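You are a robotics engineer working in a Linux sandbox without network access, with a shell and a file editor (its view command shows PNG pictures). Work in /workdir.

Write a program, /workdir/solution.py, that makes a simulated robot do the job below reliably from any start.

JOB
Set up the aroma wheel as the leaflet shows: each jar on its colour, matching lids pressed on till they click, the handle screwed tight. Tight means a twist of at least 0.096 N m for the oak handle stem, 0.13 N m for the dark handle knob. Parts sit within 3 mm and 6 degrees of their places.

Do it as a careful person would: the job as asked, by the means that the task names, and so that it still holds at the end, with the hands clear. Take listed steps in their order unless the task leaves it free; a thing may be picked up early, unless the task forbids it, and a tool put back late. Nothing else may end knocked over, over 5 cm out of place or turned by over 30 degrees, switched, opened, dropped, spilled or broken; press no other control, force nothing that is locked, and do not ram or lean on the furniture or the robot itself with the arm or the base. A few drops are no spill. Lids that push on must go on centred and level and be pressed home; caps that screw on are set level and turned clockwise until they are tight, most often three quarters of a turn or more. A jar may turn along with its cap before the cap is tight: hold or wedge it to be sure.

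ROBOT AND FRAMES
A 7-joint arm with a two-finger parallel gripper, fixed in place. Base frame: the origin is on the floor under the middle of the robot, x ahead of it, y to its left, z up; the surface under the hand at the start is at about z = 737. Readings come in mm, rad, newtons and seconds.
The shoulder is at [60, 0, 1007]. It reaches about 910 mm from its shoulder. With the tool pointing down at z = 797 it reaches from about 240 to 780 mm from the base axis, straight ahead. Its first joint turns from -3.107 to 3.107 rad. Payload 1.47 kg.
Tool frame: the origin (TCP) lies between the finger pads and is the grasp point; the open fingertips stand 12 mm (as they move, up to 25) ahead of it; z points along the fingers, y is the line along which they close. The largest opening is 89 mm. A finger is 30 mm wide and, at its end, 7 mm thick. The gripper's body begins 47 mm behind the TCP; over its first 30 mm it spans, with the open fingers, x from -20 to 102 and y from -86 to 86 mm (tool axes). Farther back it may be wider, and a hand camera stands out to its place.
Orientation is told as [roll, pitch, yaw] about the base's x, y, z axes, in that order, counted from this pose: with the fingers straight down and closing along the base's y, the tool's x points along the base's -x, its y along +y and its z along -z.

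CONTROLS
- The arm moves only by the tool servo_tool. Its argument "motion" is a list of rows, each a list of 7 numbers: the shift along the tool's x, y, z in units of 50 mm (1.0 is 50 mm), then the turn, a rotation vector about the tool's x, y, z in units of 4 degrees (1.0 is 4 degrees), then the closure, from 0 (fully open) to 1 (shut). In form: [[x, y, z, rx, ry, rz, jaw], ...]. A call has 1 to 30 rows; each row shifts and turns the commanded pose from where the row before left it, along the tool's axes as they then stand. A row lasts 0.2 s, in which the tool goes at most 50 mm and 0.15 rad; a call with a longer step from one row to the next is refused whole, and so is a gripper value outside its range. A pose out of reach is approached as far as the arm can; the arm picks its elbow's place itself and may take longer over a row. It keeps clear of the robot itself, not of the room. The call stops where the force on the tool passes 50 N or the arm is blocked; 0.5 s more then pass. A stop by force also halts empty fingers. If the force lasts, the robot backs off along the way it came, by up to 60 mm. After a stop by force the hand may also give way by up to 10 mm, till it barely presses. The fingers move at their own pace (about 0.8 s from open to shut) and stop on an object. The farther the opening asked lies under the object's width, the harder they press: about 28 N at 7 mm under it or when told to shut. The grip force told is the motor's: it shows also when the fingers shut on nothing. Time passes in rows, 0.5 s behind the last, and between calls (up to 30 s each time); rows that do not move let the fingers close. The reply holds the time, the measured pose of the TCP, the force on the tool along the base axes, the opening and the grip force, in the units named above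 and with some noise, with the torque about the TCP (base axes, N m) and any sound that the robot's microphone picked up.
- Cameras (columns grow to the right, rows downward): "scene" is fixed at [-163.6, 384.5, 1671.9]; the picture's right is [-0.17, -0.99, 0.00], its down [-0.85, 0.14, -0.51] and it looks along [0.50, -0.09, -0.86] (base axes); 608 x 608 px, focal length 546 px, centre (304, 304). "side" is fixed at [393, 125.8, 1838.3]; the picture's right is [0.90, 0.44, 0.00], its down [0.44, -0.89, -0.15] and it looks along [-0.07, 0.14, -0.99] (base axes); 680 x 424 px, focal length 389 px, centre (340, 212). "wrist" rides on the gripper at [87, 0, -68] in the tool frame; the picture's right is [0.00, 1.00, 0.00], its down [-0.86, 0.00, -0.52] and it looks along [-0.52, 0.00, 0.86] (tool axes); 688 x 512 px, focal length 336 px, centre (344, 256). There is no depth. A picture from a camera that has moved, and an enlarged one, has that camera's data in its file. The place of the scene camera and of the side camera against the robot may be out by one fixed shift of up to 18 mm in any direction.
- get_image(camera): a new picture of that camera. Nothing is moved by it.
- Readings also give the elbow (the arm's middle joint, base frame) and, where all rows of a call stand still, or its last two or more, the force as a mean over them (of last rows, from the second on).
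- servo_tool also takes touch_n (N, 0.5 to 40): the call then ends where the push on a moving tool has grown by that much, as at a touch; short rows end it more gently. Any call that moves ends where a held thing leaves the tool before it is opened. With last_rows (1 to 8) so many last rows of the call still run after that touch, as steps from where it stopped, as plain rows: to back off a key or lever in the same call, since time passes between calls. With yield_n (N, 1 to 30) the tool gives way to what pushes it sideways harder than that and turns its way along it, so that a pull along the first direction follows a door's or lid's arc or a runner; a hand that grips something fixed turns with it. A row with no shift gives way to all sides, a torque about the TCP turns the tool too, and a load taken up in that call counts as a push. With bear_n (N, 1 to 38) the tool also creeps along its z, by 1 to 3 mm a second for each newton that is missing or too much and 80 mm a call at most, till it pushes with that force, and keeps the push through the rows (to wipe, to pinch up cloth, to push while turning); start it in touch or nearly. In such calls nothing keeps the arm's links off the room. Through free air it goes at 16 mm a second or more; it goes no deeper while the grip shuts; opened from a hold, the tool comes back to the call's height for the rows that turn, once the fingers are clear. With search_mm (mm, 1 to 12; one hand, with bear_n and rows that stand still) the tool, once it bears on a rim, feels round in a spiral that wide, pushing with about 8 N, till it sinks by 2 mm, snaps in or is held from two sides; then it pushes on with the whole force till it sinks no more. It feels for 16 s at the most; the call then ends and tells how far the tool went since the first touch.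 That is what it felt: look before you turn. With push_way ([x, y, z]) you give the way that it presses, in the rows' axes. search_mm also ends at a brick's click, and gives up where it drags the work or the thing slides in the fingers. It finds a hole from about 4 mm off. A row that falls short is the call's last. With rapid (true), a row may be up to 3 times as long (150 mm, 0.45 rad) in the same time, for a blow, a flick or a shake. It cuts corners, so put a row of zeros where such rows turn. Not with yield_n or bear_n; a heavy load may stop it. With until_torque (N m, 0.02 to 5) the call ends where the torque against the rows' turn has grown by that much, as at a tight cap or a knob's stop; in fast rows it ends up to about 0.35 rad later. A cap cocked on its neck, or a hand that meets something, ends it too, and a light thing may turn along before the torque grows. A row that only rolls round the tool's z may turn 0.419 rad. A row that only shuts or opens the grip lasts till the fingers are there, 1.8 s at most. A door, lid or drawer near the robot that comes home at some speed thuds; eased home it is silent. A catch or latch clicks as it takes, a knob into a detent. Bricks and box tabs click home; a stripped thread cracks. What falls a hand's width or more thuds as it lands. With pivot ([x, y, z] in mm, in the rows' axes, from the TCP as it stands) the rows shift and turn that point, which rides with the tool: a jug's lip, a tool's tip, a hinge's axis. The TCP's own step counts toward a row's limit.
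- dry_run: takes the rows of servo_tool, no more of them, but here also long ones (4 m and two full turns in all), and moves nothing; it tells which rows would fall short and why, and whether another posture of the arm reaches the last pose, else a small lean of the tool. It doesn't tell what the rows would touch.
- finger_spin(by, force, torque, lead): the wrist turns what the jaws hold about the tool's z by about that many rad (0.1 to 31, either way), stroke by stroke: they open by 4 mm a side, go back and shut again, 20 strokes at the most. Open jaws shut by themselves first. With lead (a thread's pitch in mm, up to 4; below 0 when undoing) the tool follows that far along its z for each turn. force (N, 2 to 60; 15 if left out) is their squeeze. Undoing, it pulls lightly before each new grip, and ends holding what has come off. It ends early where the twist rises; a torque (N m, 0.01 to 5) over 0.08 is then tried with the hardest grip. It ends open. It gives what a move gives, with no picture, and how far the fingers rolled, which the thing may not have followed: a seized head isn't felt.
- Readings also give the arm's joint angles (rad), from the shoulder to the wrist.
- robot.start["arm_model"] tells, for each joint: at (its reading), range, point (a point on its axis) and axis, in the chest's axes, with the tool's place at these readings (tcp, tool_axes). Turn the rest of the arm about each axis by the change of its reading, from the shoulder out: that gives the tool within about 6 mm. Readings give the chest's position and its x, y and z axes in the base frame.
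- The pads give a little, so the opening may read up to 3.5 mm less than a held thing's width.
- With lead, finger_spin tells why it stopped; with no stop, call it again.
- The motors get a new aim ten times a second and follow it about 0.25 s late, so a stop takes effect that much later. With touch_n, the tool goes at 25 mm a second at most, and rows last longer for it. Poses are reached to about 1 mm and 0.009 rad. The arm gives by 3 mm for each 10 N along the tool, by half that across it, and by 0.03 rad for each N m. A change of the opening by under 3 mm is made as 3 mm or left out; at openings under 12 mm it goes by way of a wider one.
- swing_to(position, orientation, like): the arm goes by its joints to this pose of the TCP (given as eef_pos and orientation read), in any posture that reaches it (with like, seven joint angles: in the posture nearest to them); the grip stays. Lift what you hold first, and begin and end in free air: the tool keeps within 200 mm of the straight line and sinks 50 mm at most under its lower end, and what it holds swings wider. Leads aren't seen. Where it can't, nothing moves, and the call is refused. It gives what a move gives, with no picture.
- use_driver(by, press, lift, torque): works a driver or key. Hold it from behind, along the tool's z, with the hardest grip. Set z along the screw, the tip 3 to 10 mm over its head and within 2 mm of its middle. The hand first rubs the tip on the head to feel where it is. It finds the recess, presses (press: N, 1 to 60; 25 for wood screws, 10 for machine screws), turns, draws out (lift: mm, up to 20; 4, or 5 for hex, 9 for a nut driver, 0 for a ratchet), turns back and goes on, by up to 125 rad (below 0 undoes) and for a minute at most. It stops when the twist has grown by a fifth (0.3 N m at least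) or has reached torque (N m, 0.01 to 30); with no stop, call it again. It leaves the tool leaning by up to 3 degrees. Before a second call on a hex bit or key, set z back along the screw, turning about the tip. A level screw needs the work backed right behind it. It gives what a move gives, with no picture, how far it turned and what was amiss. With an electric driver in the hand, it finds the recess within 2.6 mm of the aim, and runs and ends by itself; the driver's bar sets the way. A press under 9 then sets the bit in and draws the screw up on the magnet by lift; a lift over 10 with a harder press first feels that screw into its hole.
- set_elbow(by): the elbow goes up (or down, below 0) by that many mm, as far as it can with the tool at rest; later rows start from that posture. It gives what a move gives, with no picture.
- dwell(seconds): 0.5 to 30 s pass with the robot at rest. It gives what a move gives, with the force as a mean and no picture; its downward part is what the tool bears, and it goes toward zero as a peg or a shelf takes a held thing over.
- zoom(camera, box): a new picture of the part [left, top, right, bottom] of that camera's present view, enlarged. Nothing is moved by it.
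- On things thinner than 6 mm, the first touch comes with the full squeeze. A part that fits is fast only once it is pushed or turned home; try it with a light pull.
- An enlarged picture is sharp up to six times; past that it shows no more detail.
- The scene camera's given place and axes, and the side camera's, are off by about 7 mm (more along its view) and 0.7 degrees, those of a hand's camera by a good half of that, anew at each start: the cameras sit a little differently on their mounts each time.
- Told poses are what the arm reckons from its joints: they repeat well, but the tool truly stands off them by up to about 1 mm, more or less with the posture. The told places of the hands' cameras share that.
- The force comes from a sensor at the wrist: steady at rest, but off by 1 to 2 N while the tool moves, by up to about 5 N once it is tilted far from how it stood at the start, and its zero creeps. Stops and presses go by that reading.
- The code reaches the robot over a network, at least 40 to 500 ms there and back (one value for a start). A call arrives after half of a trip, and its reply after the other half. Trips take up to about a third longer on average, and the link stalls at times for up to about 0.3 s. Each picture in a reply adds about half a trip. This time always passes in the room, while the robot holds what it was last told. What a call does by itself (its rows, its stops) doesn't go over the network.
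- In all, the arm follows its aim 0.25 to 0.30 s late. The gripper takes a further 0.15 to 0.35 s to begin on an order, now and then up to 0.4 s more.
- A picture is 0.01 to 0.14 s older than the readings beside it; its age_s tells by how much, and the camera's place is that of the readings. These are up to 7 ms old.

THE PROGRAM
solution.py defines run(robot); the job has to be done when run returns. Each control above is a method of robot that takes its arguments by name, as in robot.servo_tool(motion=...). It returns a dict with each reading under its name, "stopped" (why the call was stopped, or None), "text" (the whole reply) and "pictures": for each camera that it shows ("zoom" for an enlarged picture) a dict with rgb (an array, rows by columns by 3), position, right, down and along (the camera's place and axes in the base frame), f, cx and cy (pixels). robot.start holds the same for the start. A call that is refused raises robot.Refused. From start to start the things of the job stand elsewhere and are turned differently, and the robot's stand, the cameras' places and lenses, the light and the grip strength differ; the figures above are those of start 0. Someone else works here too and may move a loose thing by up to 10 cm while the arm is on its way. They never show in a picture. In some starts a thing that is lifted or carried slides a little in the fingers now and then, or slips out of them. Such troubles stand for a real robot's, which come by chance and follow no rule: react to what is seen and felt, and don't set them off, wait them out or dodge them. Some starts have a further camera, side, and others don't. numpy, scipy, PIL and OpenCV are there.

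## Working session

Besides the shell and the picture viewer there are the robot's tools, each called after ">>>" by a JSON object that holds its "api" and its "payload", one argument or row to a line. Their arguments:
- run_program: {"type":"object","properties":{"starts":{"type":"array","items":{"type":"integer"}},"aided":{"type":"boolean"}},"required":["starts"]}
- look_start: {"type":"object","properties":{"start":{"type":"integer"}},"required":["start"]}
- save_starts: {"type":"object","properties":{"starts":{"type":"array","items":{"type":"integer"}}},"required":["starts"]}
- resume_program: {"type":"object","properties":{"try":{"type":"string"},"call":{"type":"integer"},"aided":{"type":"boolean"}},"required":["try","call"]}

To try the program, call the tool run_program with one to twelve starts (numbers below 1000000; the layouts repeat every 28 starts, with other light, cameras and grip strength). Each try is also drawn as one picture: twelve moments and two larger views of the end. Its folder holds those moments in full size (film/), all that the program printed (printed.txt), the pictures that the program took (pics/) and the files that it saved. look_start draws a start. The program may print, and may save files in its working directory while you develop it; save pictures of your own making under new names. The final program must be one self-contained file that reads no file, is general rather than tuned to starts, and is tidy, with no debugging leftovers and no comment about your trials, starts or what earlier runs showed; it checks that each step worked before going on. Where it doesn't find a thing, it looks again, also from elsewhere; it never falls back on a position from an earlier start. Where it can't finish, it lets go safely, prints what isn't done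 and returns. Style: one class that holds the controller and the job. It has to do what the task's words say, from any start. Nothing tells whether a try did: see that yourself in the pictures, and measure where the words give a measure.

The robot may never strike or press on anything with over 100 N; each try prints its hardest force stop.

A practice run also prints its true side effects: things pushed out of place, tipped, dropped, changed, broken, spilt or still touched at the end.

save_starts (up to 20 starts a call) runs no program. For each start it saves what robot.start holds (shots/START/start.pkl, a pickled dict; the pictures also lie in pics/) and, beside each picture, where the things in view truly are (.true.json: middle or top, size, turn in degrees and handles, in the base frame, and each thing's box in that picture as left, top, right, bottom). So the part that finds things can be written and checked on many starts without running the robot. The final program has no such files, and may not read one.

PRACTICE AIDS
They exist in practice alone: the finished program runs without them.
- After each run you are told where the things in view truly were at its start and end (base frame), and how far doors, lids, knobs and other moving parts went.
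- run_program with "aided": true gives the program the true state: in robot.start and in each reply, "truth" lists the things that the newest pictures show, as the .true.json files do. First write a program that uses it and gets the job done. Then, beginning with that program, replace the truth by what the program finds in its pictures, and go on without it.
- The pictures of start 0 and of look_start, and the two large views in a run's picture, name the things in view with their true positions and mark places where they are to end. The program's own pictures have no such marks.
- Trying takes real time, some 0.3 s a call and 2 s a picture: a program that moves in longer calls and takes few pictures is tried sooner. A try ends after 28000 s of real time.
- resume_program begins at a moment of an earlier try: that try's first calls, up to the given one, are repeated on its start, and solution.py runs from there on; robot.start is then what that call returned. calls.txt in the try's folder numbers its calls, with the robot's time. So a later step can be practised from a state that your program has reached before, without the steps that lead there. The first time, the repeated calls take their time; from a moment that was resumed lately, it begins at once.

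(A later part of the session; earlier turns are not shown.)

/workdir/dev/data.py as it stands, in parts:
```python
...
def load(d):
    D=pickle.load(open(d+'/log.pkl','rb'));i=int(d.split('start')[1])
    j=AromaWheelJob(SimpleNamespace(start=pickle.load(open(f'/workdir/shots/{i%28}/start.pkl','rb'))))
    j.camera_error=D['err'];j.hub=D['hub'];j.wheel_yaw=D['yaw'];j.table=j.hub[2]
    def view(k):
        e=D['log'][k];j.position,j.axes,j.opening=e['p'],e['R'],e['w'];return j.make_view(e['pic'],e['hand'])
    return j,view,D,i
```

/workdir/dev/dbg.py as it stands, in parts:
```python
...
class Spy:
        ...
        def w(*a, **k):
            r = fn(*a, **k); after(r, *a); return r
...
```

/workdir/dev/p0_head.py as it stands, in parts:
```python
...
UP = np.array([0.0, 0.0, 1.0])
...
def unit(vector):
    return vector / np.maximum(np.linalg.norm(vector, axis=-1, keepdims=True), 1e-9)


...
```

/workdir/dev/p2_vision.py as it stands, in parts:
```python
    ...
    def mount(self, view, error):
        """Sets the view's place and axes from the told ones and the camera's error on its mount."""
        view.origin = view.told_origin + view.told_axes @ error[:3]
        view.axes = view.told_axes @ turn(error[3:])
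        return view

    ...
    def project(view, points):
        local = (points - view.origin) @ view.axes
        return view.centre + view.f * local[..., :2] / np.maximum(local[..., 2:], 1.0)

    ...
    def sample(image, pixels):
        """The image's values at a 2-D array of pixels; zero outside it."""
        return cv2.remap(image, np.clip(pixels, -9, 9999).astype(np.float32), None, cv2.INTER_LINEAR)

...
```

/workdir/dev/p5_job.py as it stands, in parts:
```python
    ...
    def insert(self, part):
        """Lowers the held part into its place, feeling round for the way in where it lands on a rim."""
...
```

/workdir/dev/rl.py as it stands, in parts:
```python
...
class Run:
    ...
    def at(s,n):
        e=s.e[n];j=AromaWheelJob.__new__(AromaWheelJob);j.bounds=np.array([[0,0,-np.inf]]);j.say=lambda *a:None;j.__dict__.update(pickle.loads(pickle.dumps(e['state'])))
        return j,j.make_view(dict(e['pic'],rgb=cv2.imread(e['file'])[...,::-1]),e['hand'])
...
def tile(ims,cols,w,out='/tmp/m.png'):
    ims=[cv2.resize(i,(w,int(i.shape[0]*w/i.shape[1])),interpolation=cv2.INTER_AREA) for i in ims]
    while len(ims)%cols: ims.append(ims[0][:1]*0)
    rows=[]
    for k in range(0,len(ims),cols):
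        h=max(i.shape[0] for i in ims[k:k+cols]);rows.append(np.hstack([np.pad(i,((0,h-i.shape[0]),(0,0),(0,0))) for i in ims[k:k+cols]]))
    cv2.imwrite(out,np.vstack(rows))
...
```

```bash
cd /workdir; ls shots | head -40; ls pics | head; ls runs | head -20
```

```text
0
1
10
11
12
13
14
15
16
17
18
19
2
20
21
22
23
24
25
26
27
3
4
5
6
7
8
9
003_start5
004_start5
005_start5
006_start12
006_start17
006_start19
006_start2
006_start22
006_start9
007_start2
008_start2
009_start17
009_start19
009_start2
009_start9
010_start2
011_start2
012_start0
012_start1
012_start12
```

```bash
cd /workdir && cat > /tmp/t3.py <<'E'
import sys;sys.path.insert(0,'/workdir/dev')
from rl import *
ims=[]
for d in sys.argv[1:]:
    R=Run(d);best=None
    j,_=R.at(sorted(R.e)[20]);m,b=j.leaflet
    u,v=np.meshgrid(np.arange(-215,215,.5),np.arange(305,-5,-.5))
    P=m+u[...,None]*np.cross(b,UP)+v[...,None]*(b*.5+UP*.866)
    ns=[int(l.split()[0]) for l in open(R.d+'/trace.txt') if 'get_image' in l]
    acc=np.zeros(P.shape);w=np.zeros(P.shape[:2])
    for n in ns:
        e=R.e[n]['pic'];o=np.array(e['position'])
        if unit(P[300,430]-o)@np.array(e['along'])<.75: continue
        vw=j.mount(R.at(n)[1],j.camera_error);px=j.project(vw,P)
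        nrm=-b*.866+UP*.5
        q=np.clip(unit(o-P[300,430])@nrm,0,1)/np.linalg.norm(o-P[300,430])**2*j.sample(vw.clear,px)*j.sample(vw.clear,px).mean()
        k=q>w;acc[k]=j.sample(vw.rgb,px)[k];w[k]=q[k]
    ims.append(np.clip(acc[...,::-1]*1.3,0,255).astype(np.uint8))
tile(ims,2,800)
E
rm -f /tmp/m.png; python3 /tmp/t3.py runs/021_start11[2468] runs/021_start12[02]
```

```text
(no output)
```

View /tmp/m.png

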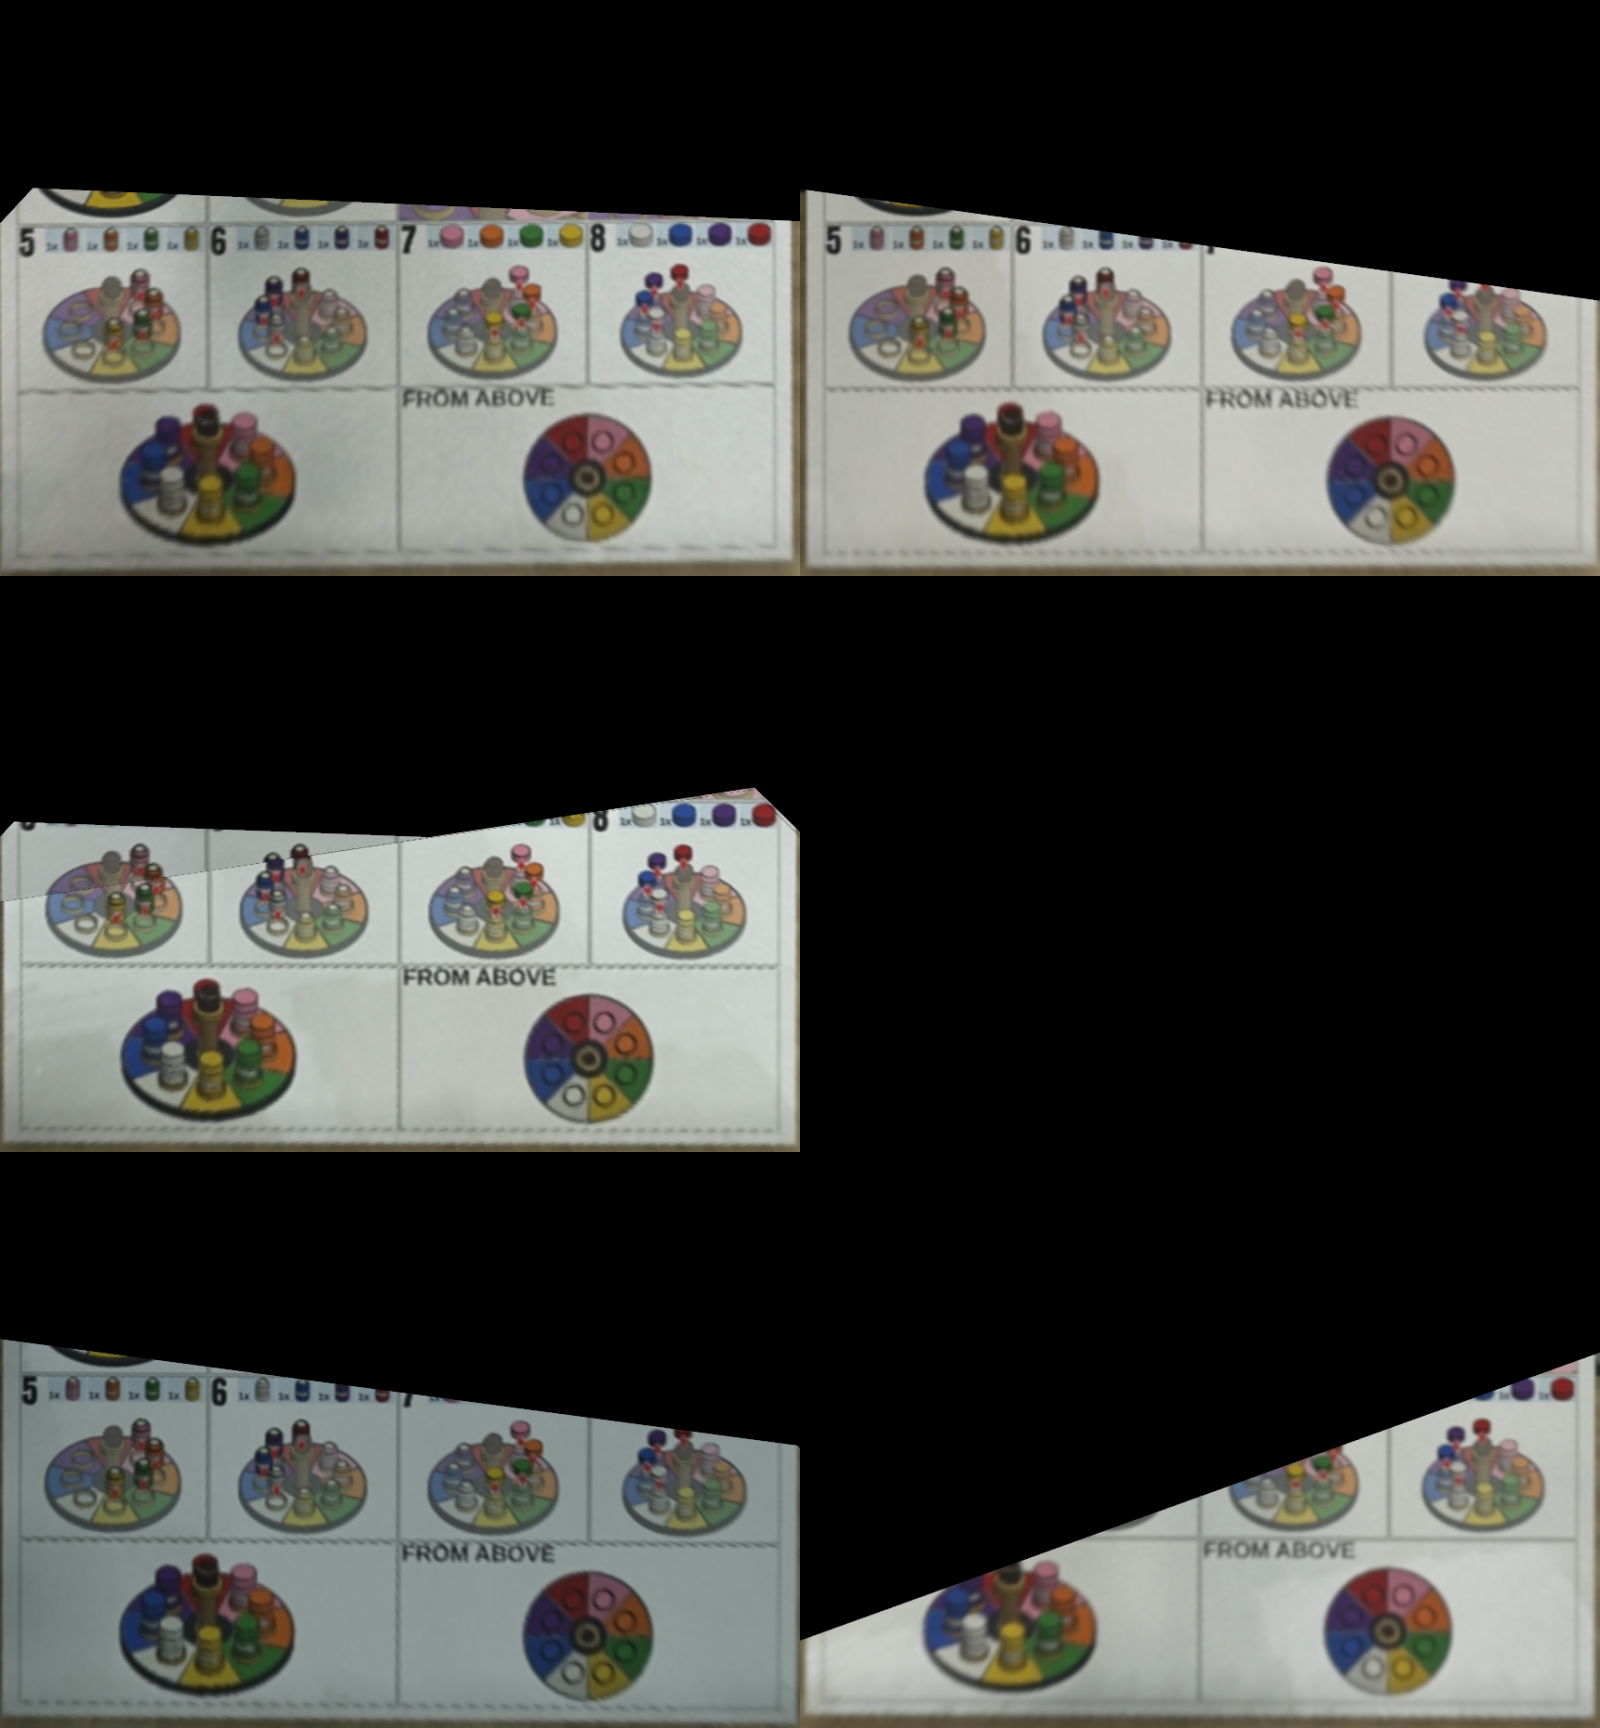

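```bash
cd /workdir && python3 -c "
import json
d=json.load(open('shots/0/pics/000_scene.true.json'))
print(type(d)); 
for t in (d if isinstance(d,list) else d.get('things',d))[:4]: print(t)
" ; ls shots/0/pics; ls runs/003_start5 runs/003_start5/pics | head -40; grep -l -i leaflet runs/00*/printed.txt | head
```

```text
<class 'dict'>
{'name': 'aroma wheel', 'centre': [431.0, 365.0, 756.0], 'size': [236.0, 236.0, 37.0], 'yaw': 135.0, 'tilt': 0, 'foot_top_z': [737.0, 774.0], 'box': [202, 234, 321, 337]}
{'name': 'lemon aroma jar', 'centre': [181.0, 499.0, 762.0], 'size': [32.0, 32.0, 50.0], 'yaw': -86.0, 'tilt': 0, 'foot_top_z': [737.0, 787.0], 'box': [193, 397, 216, 423]}
{'name': 'apple aroma jar', 'centre': [224.0, 301.0, 762.0], 'size': [32.0, 32.0, 50.0], 'yaw': 18.0, 'tilt': 0, 'foot_top_z': [737.0, 787.0], 'box': [304, 357, 322, 382]}
{'name': 'peach aroma jar', 'centre': [297.0, 646.0, 762.0], 'size': [32.0, 32.0, 50.0], 'yaw': -41.0, 'tilt': 0, 'foot_top_z': [737.0, 787.0], 'box': [106, 352, 130, 377]}
000_scene.json
000_scene.png
000_scene.true.json
000_side.json
000_side.png
000_side.true.json
000_wrist.json
000_wrist.png
000_wrist.true.json
runs/003_start5:
calls.txt
film
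film.png
pics
printed.txt
solution.py

runs/003_start5/pics:
000_scene.json
000_scene.png
000_side.json
000_side.png
000_wrist.json
000_wrist.png
001_zoom.json
001_zoom.png
002_zoom.json
002_zoom.png
003_zoom.json
003_zoom.png
004_zoom.json
004_zoom.png
005_zoom.json
005_zoom.png
006_zoom.json
006_zoom.png
007_zoom.json
007_zoom.png
008_zoom.json
008_zoom.png
```

View /workdir/start0/pics/000_scene.png

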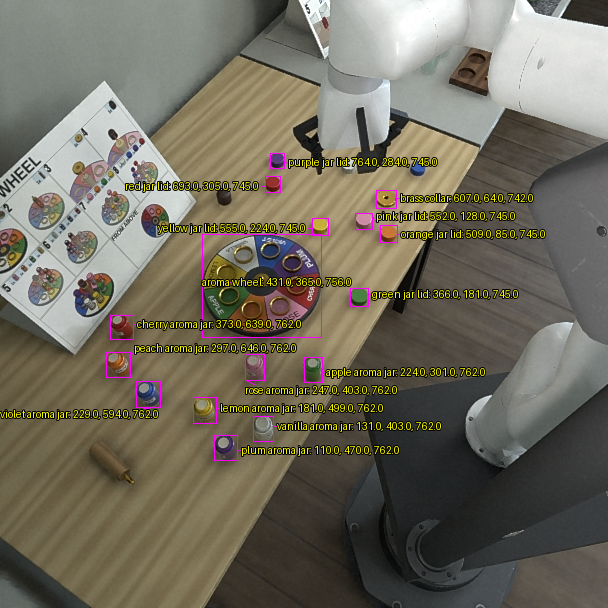

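```bash
cd /workdir && rm -f /tmp/m.png && python3 - <<'E'
import sys;sys.path.insert(0,'/workdir/dev')
from rl import *
fs=sorted(glob.glob('runs/003_start5/pics/*zoom.png'))
ims=[cv2.imread(f) for f in fs];print([i.shape for i in ims])
tile(ims,4,380)
E
cat runs/003_start5/solution.py | head -30
```

```text
[(608, 608, 3), (608, 608, 3), (608, 608, 3), (608, 608, 3), (608, 608, 3), (608, 608, 3), (608, 608, 3), (608, 608, 3)]
import numpy as np, cv2
def run(robot):
    for t in robot.start.get('truth',[]): print(t)
    r=robot.zoom(camera='scene',box=[340,60,608,328])
    r=robot.zoom(camera='scene',box=[370,70,500,200])
    r=robot.zoom(camera='scene',box=[470,120,600,250])
    r=robot.zoom(camera='scene',box=[345,130,475,260])
    r=robot.zoom(camera='scene',box=[435,170,565,300])
    r=robot.zoom(camera='scene',box=[160,150,260,250])
    r=robot.zoom(camera='scene',box=[240,220,390,370])
    r=robot.zoom(camera='scene',box=[280,370,440,530])
    print(r['text'])
```

View /tmp/m.png

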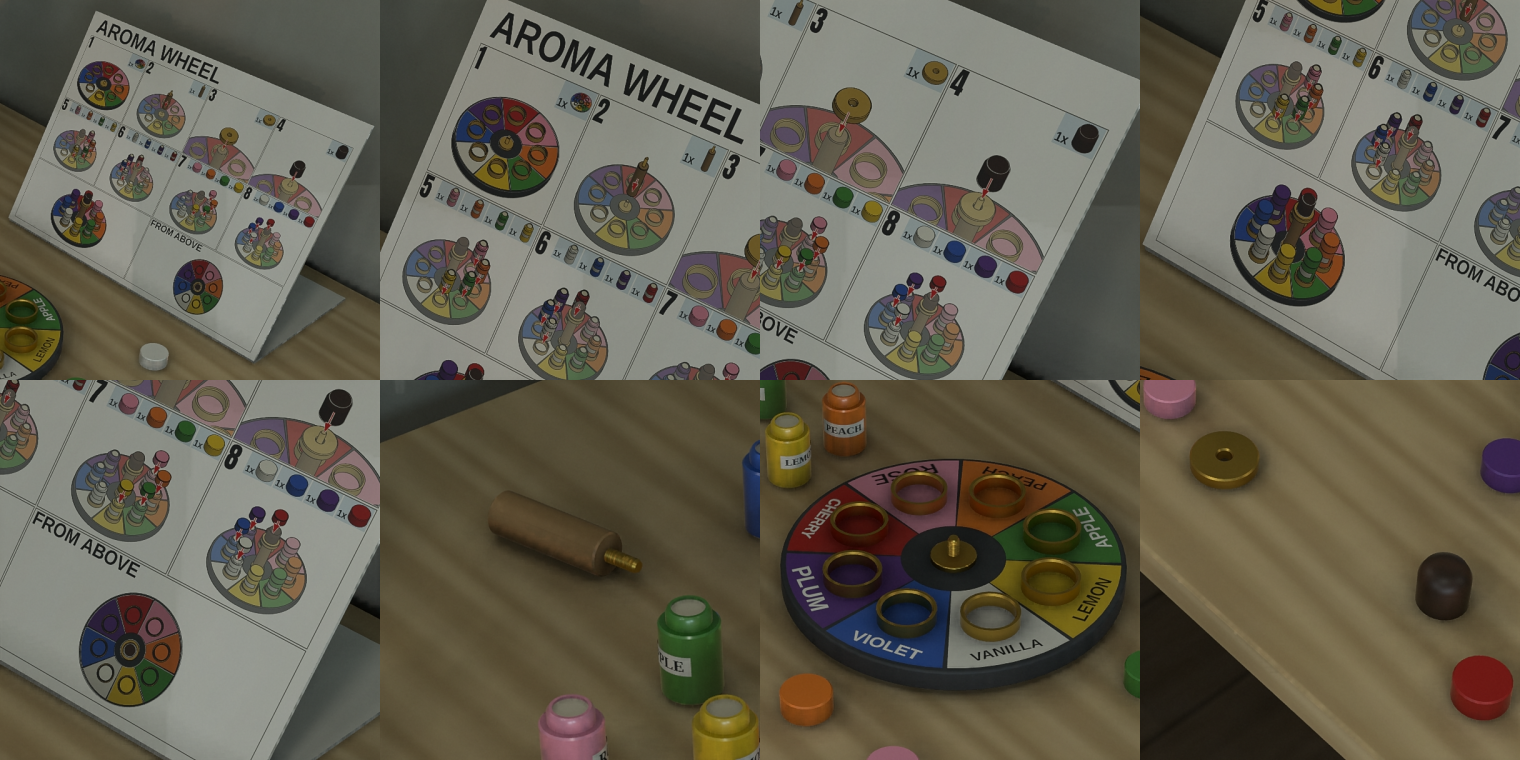

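```bash
cd /workdir && rm -f /tmp/m.png && python3 - <<'E'
import cv2,numpy as np
im=cv2.imread('runs/003_start5/pics/004_zoom.png')
a=cv2.resize(im[280:500,130:350],None,fx=3.4,fy=3.4,interpolation=cv2.INTER_CUBIC)
b=cv2.resize(im[10:230,140:360],None,fx=3.4,fy=3.4,interpolation=cv2.INTER_CUBIC)
cv2.imwrite('/tmp/m.png',np.clip(np.hstack([a,b])*1.7,0,255).astype(np.uint8))
E
```

```text
(no output)
```

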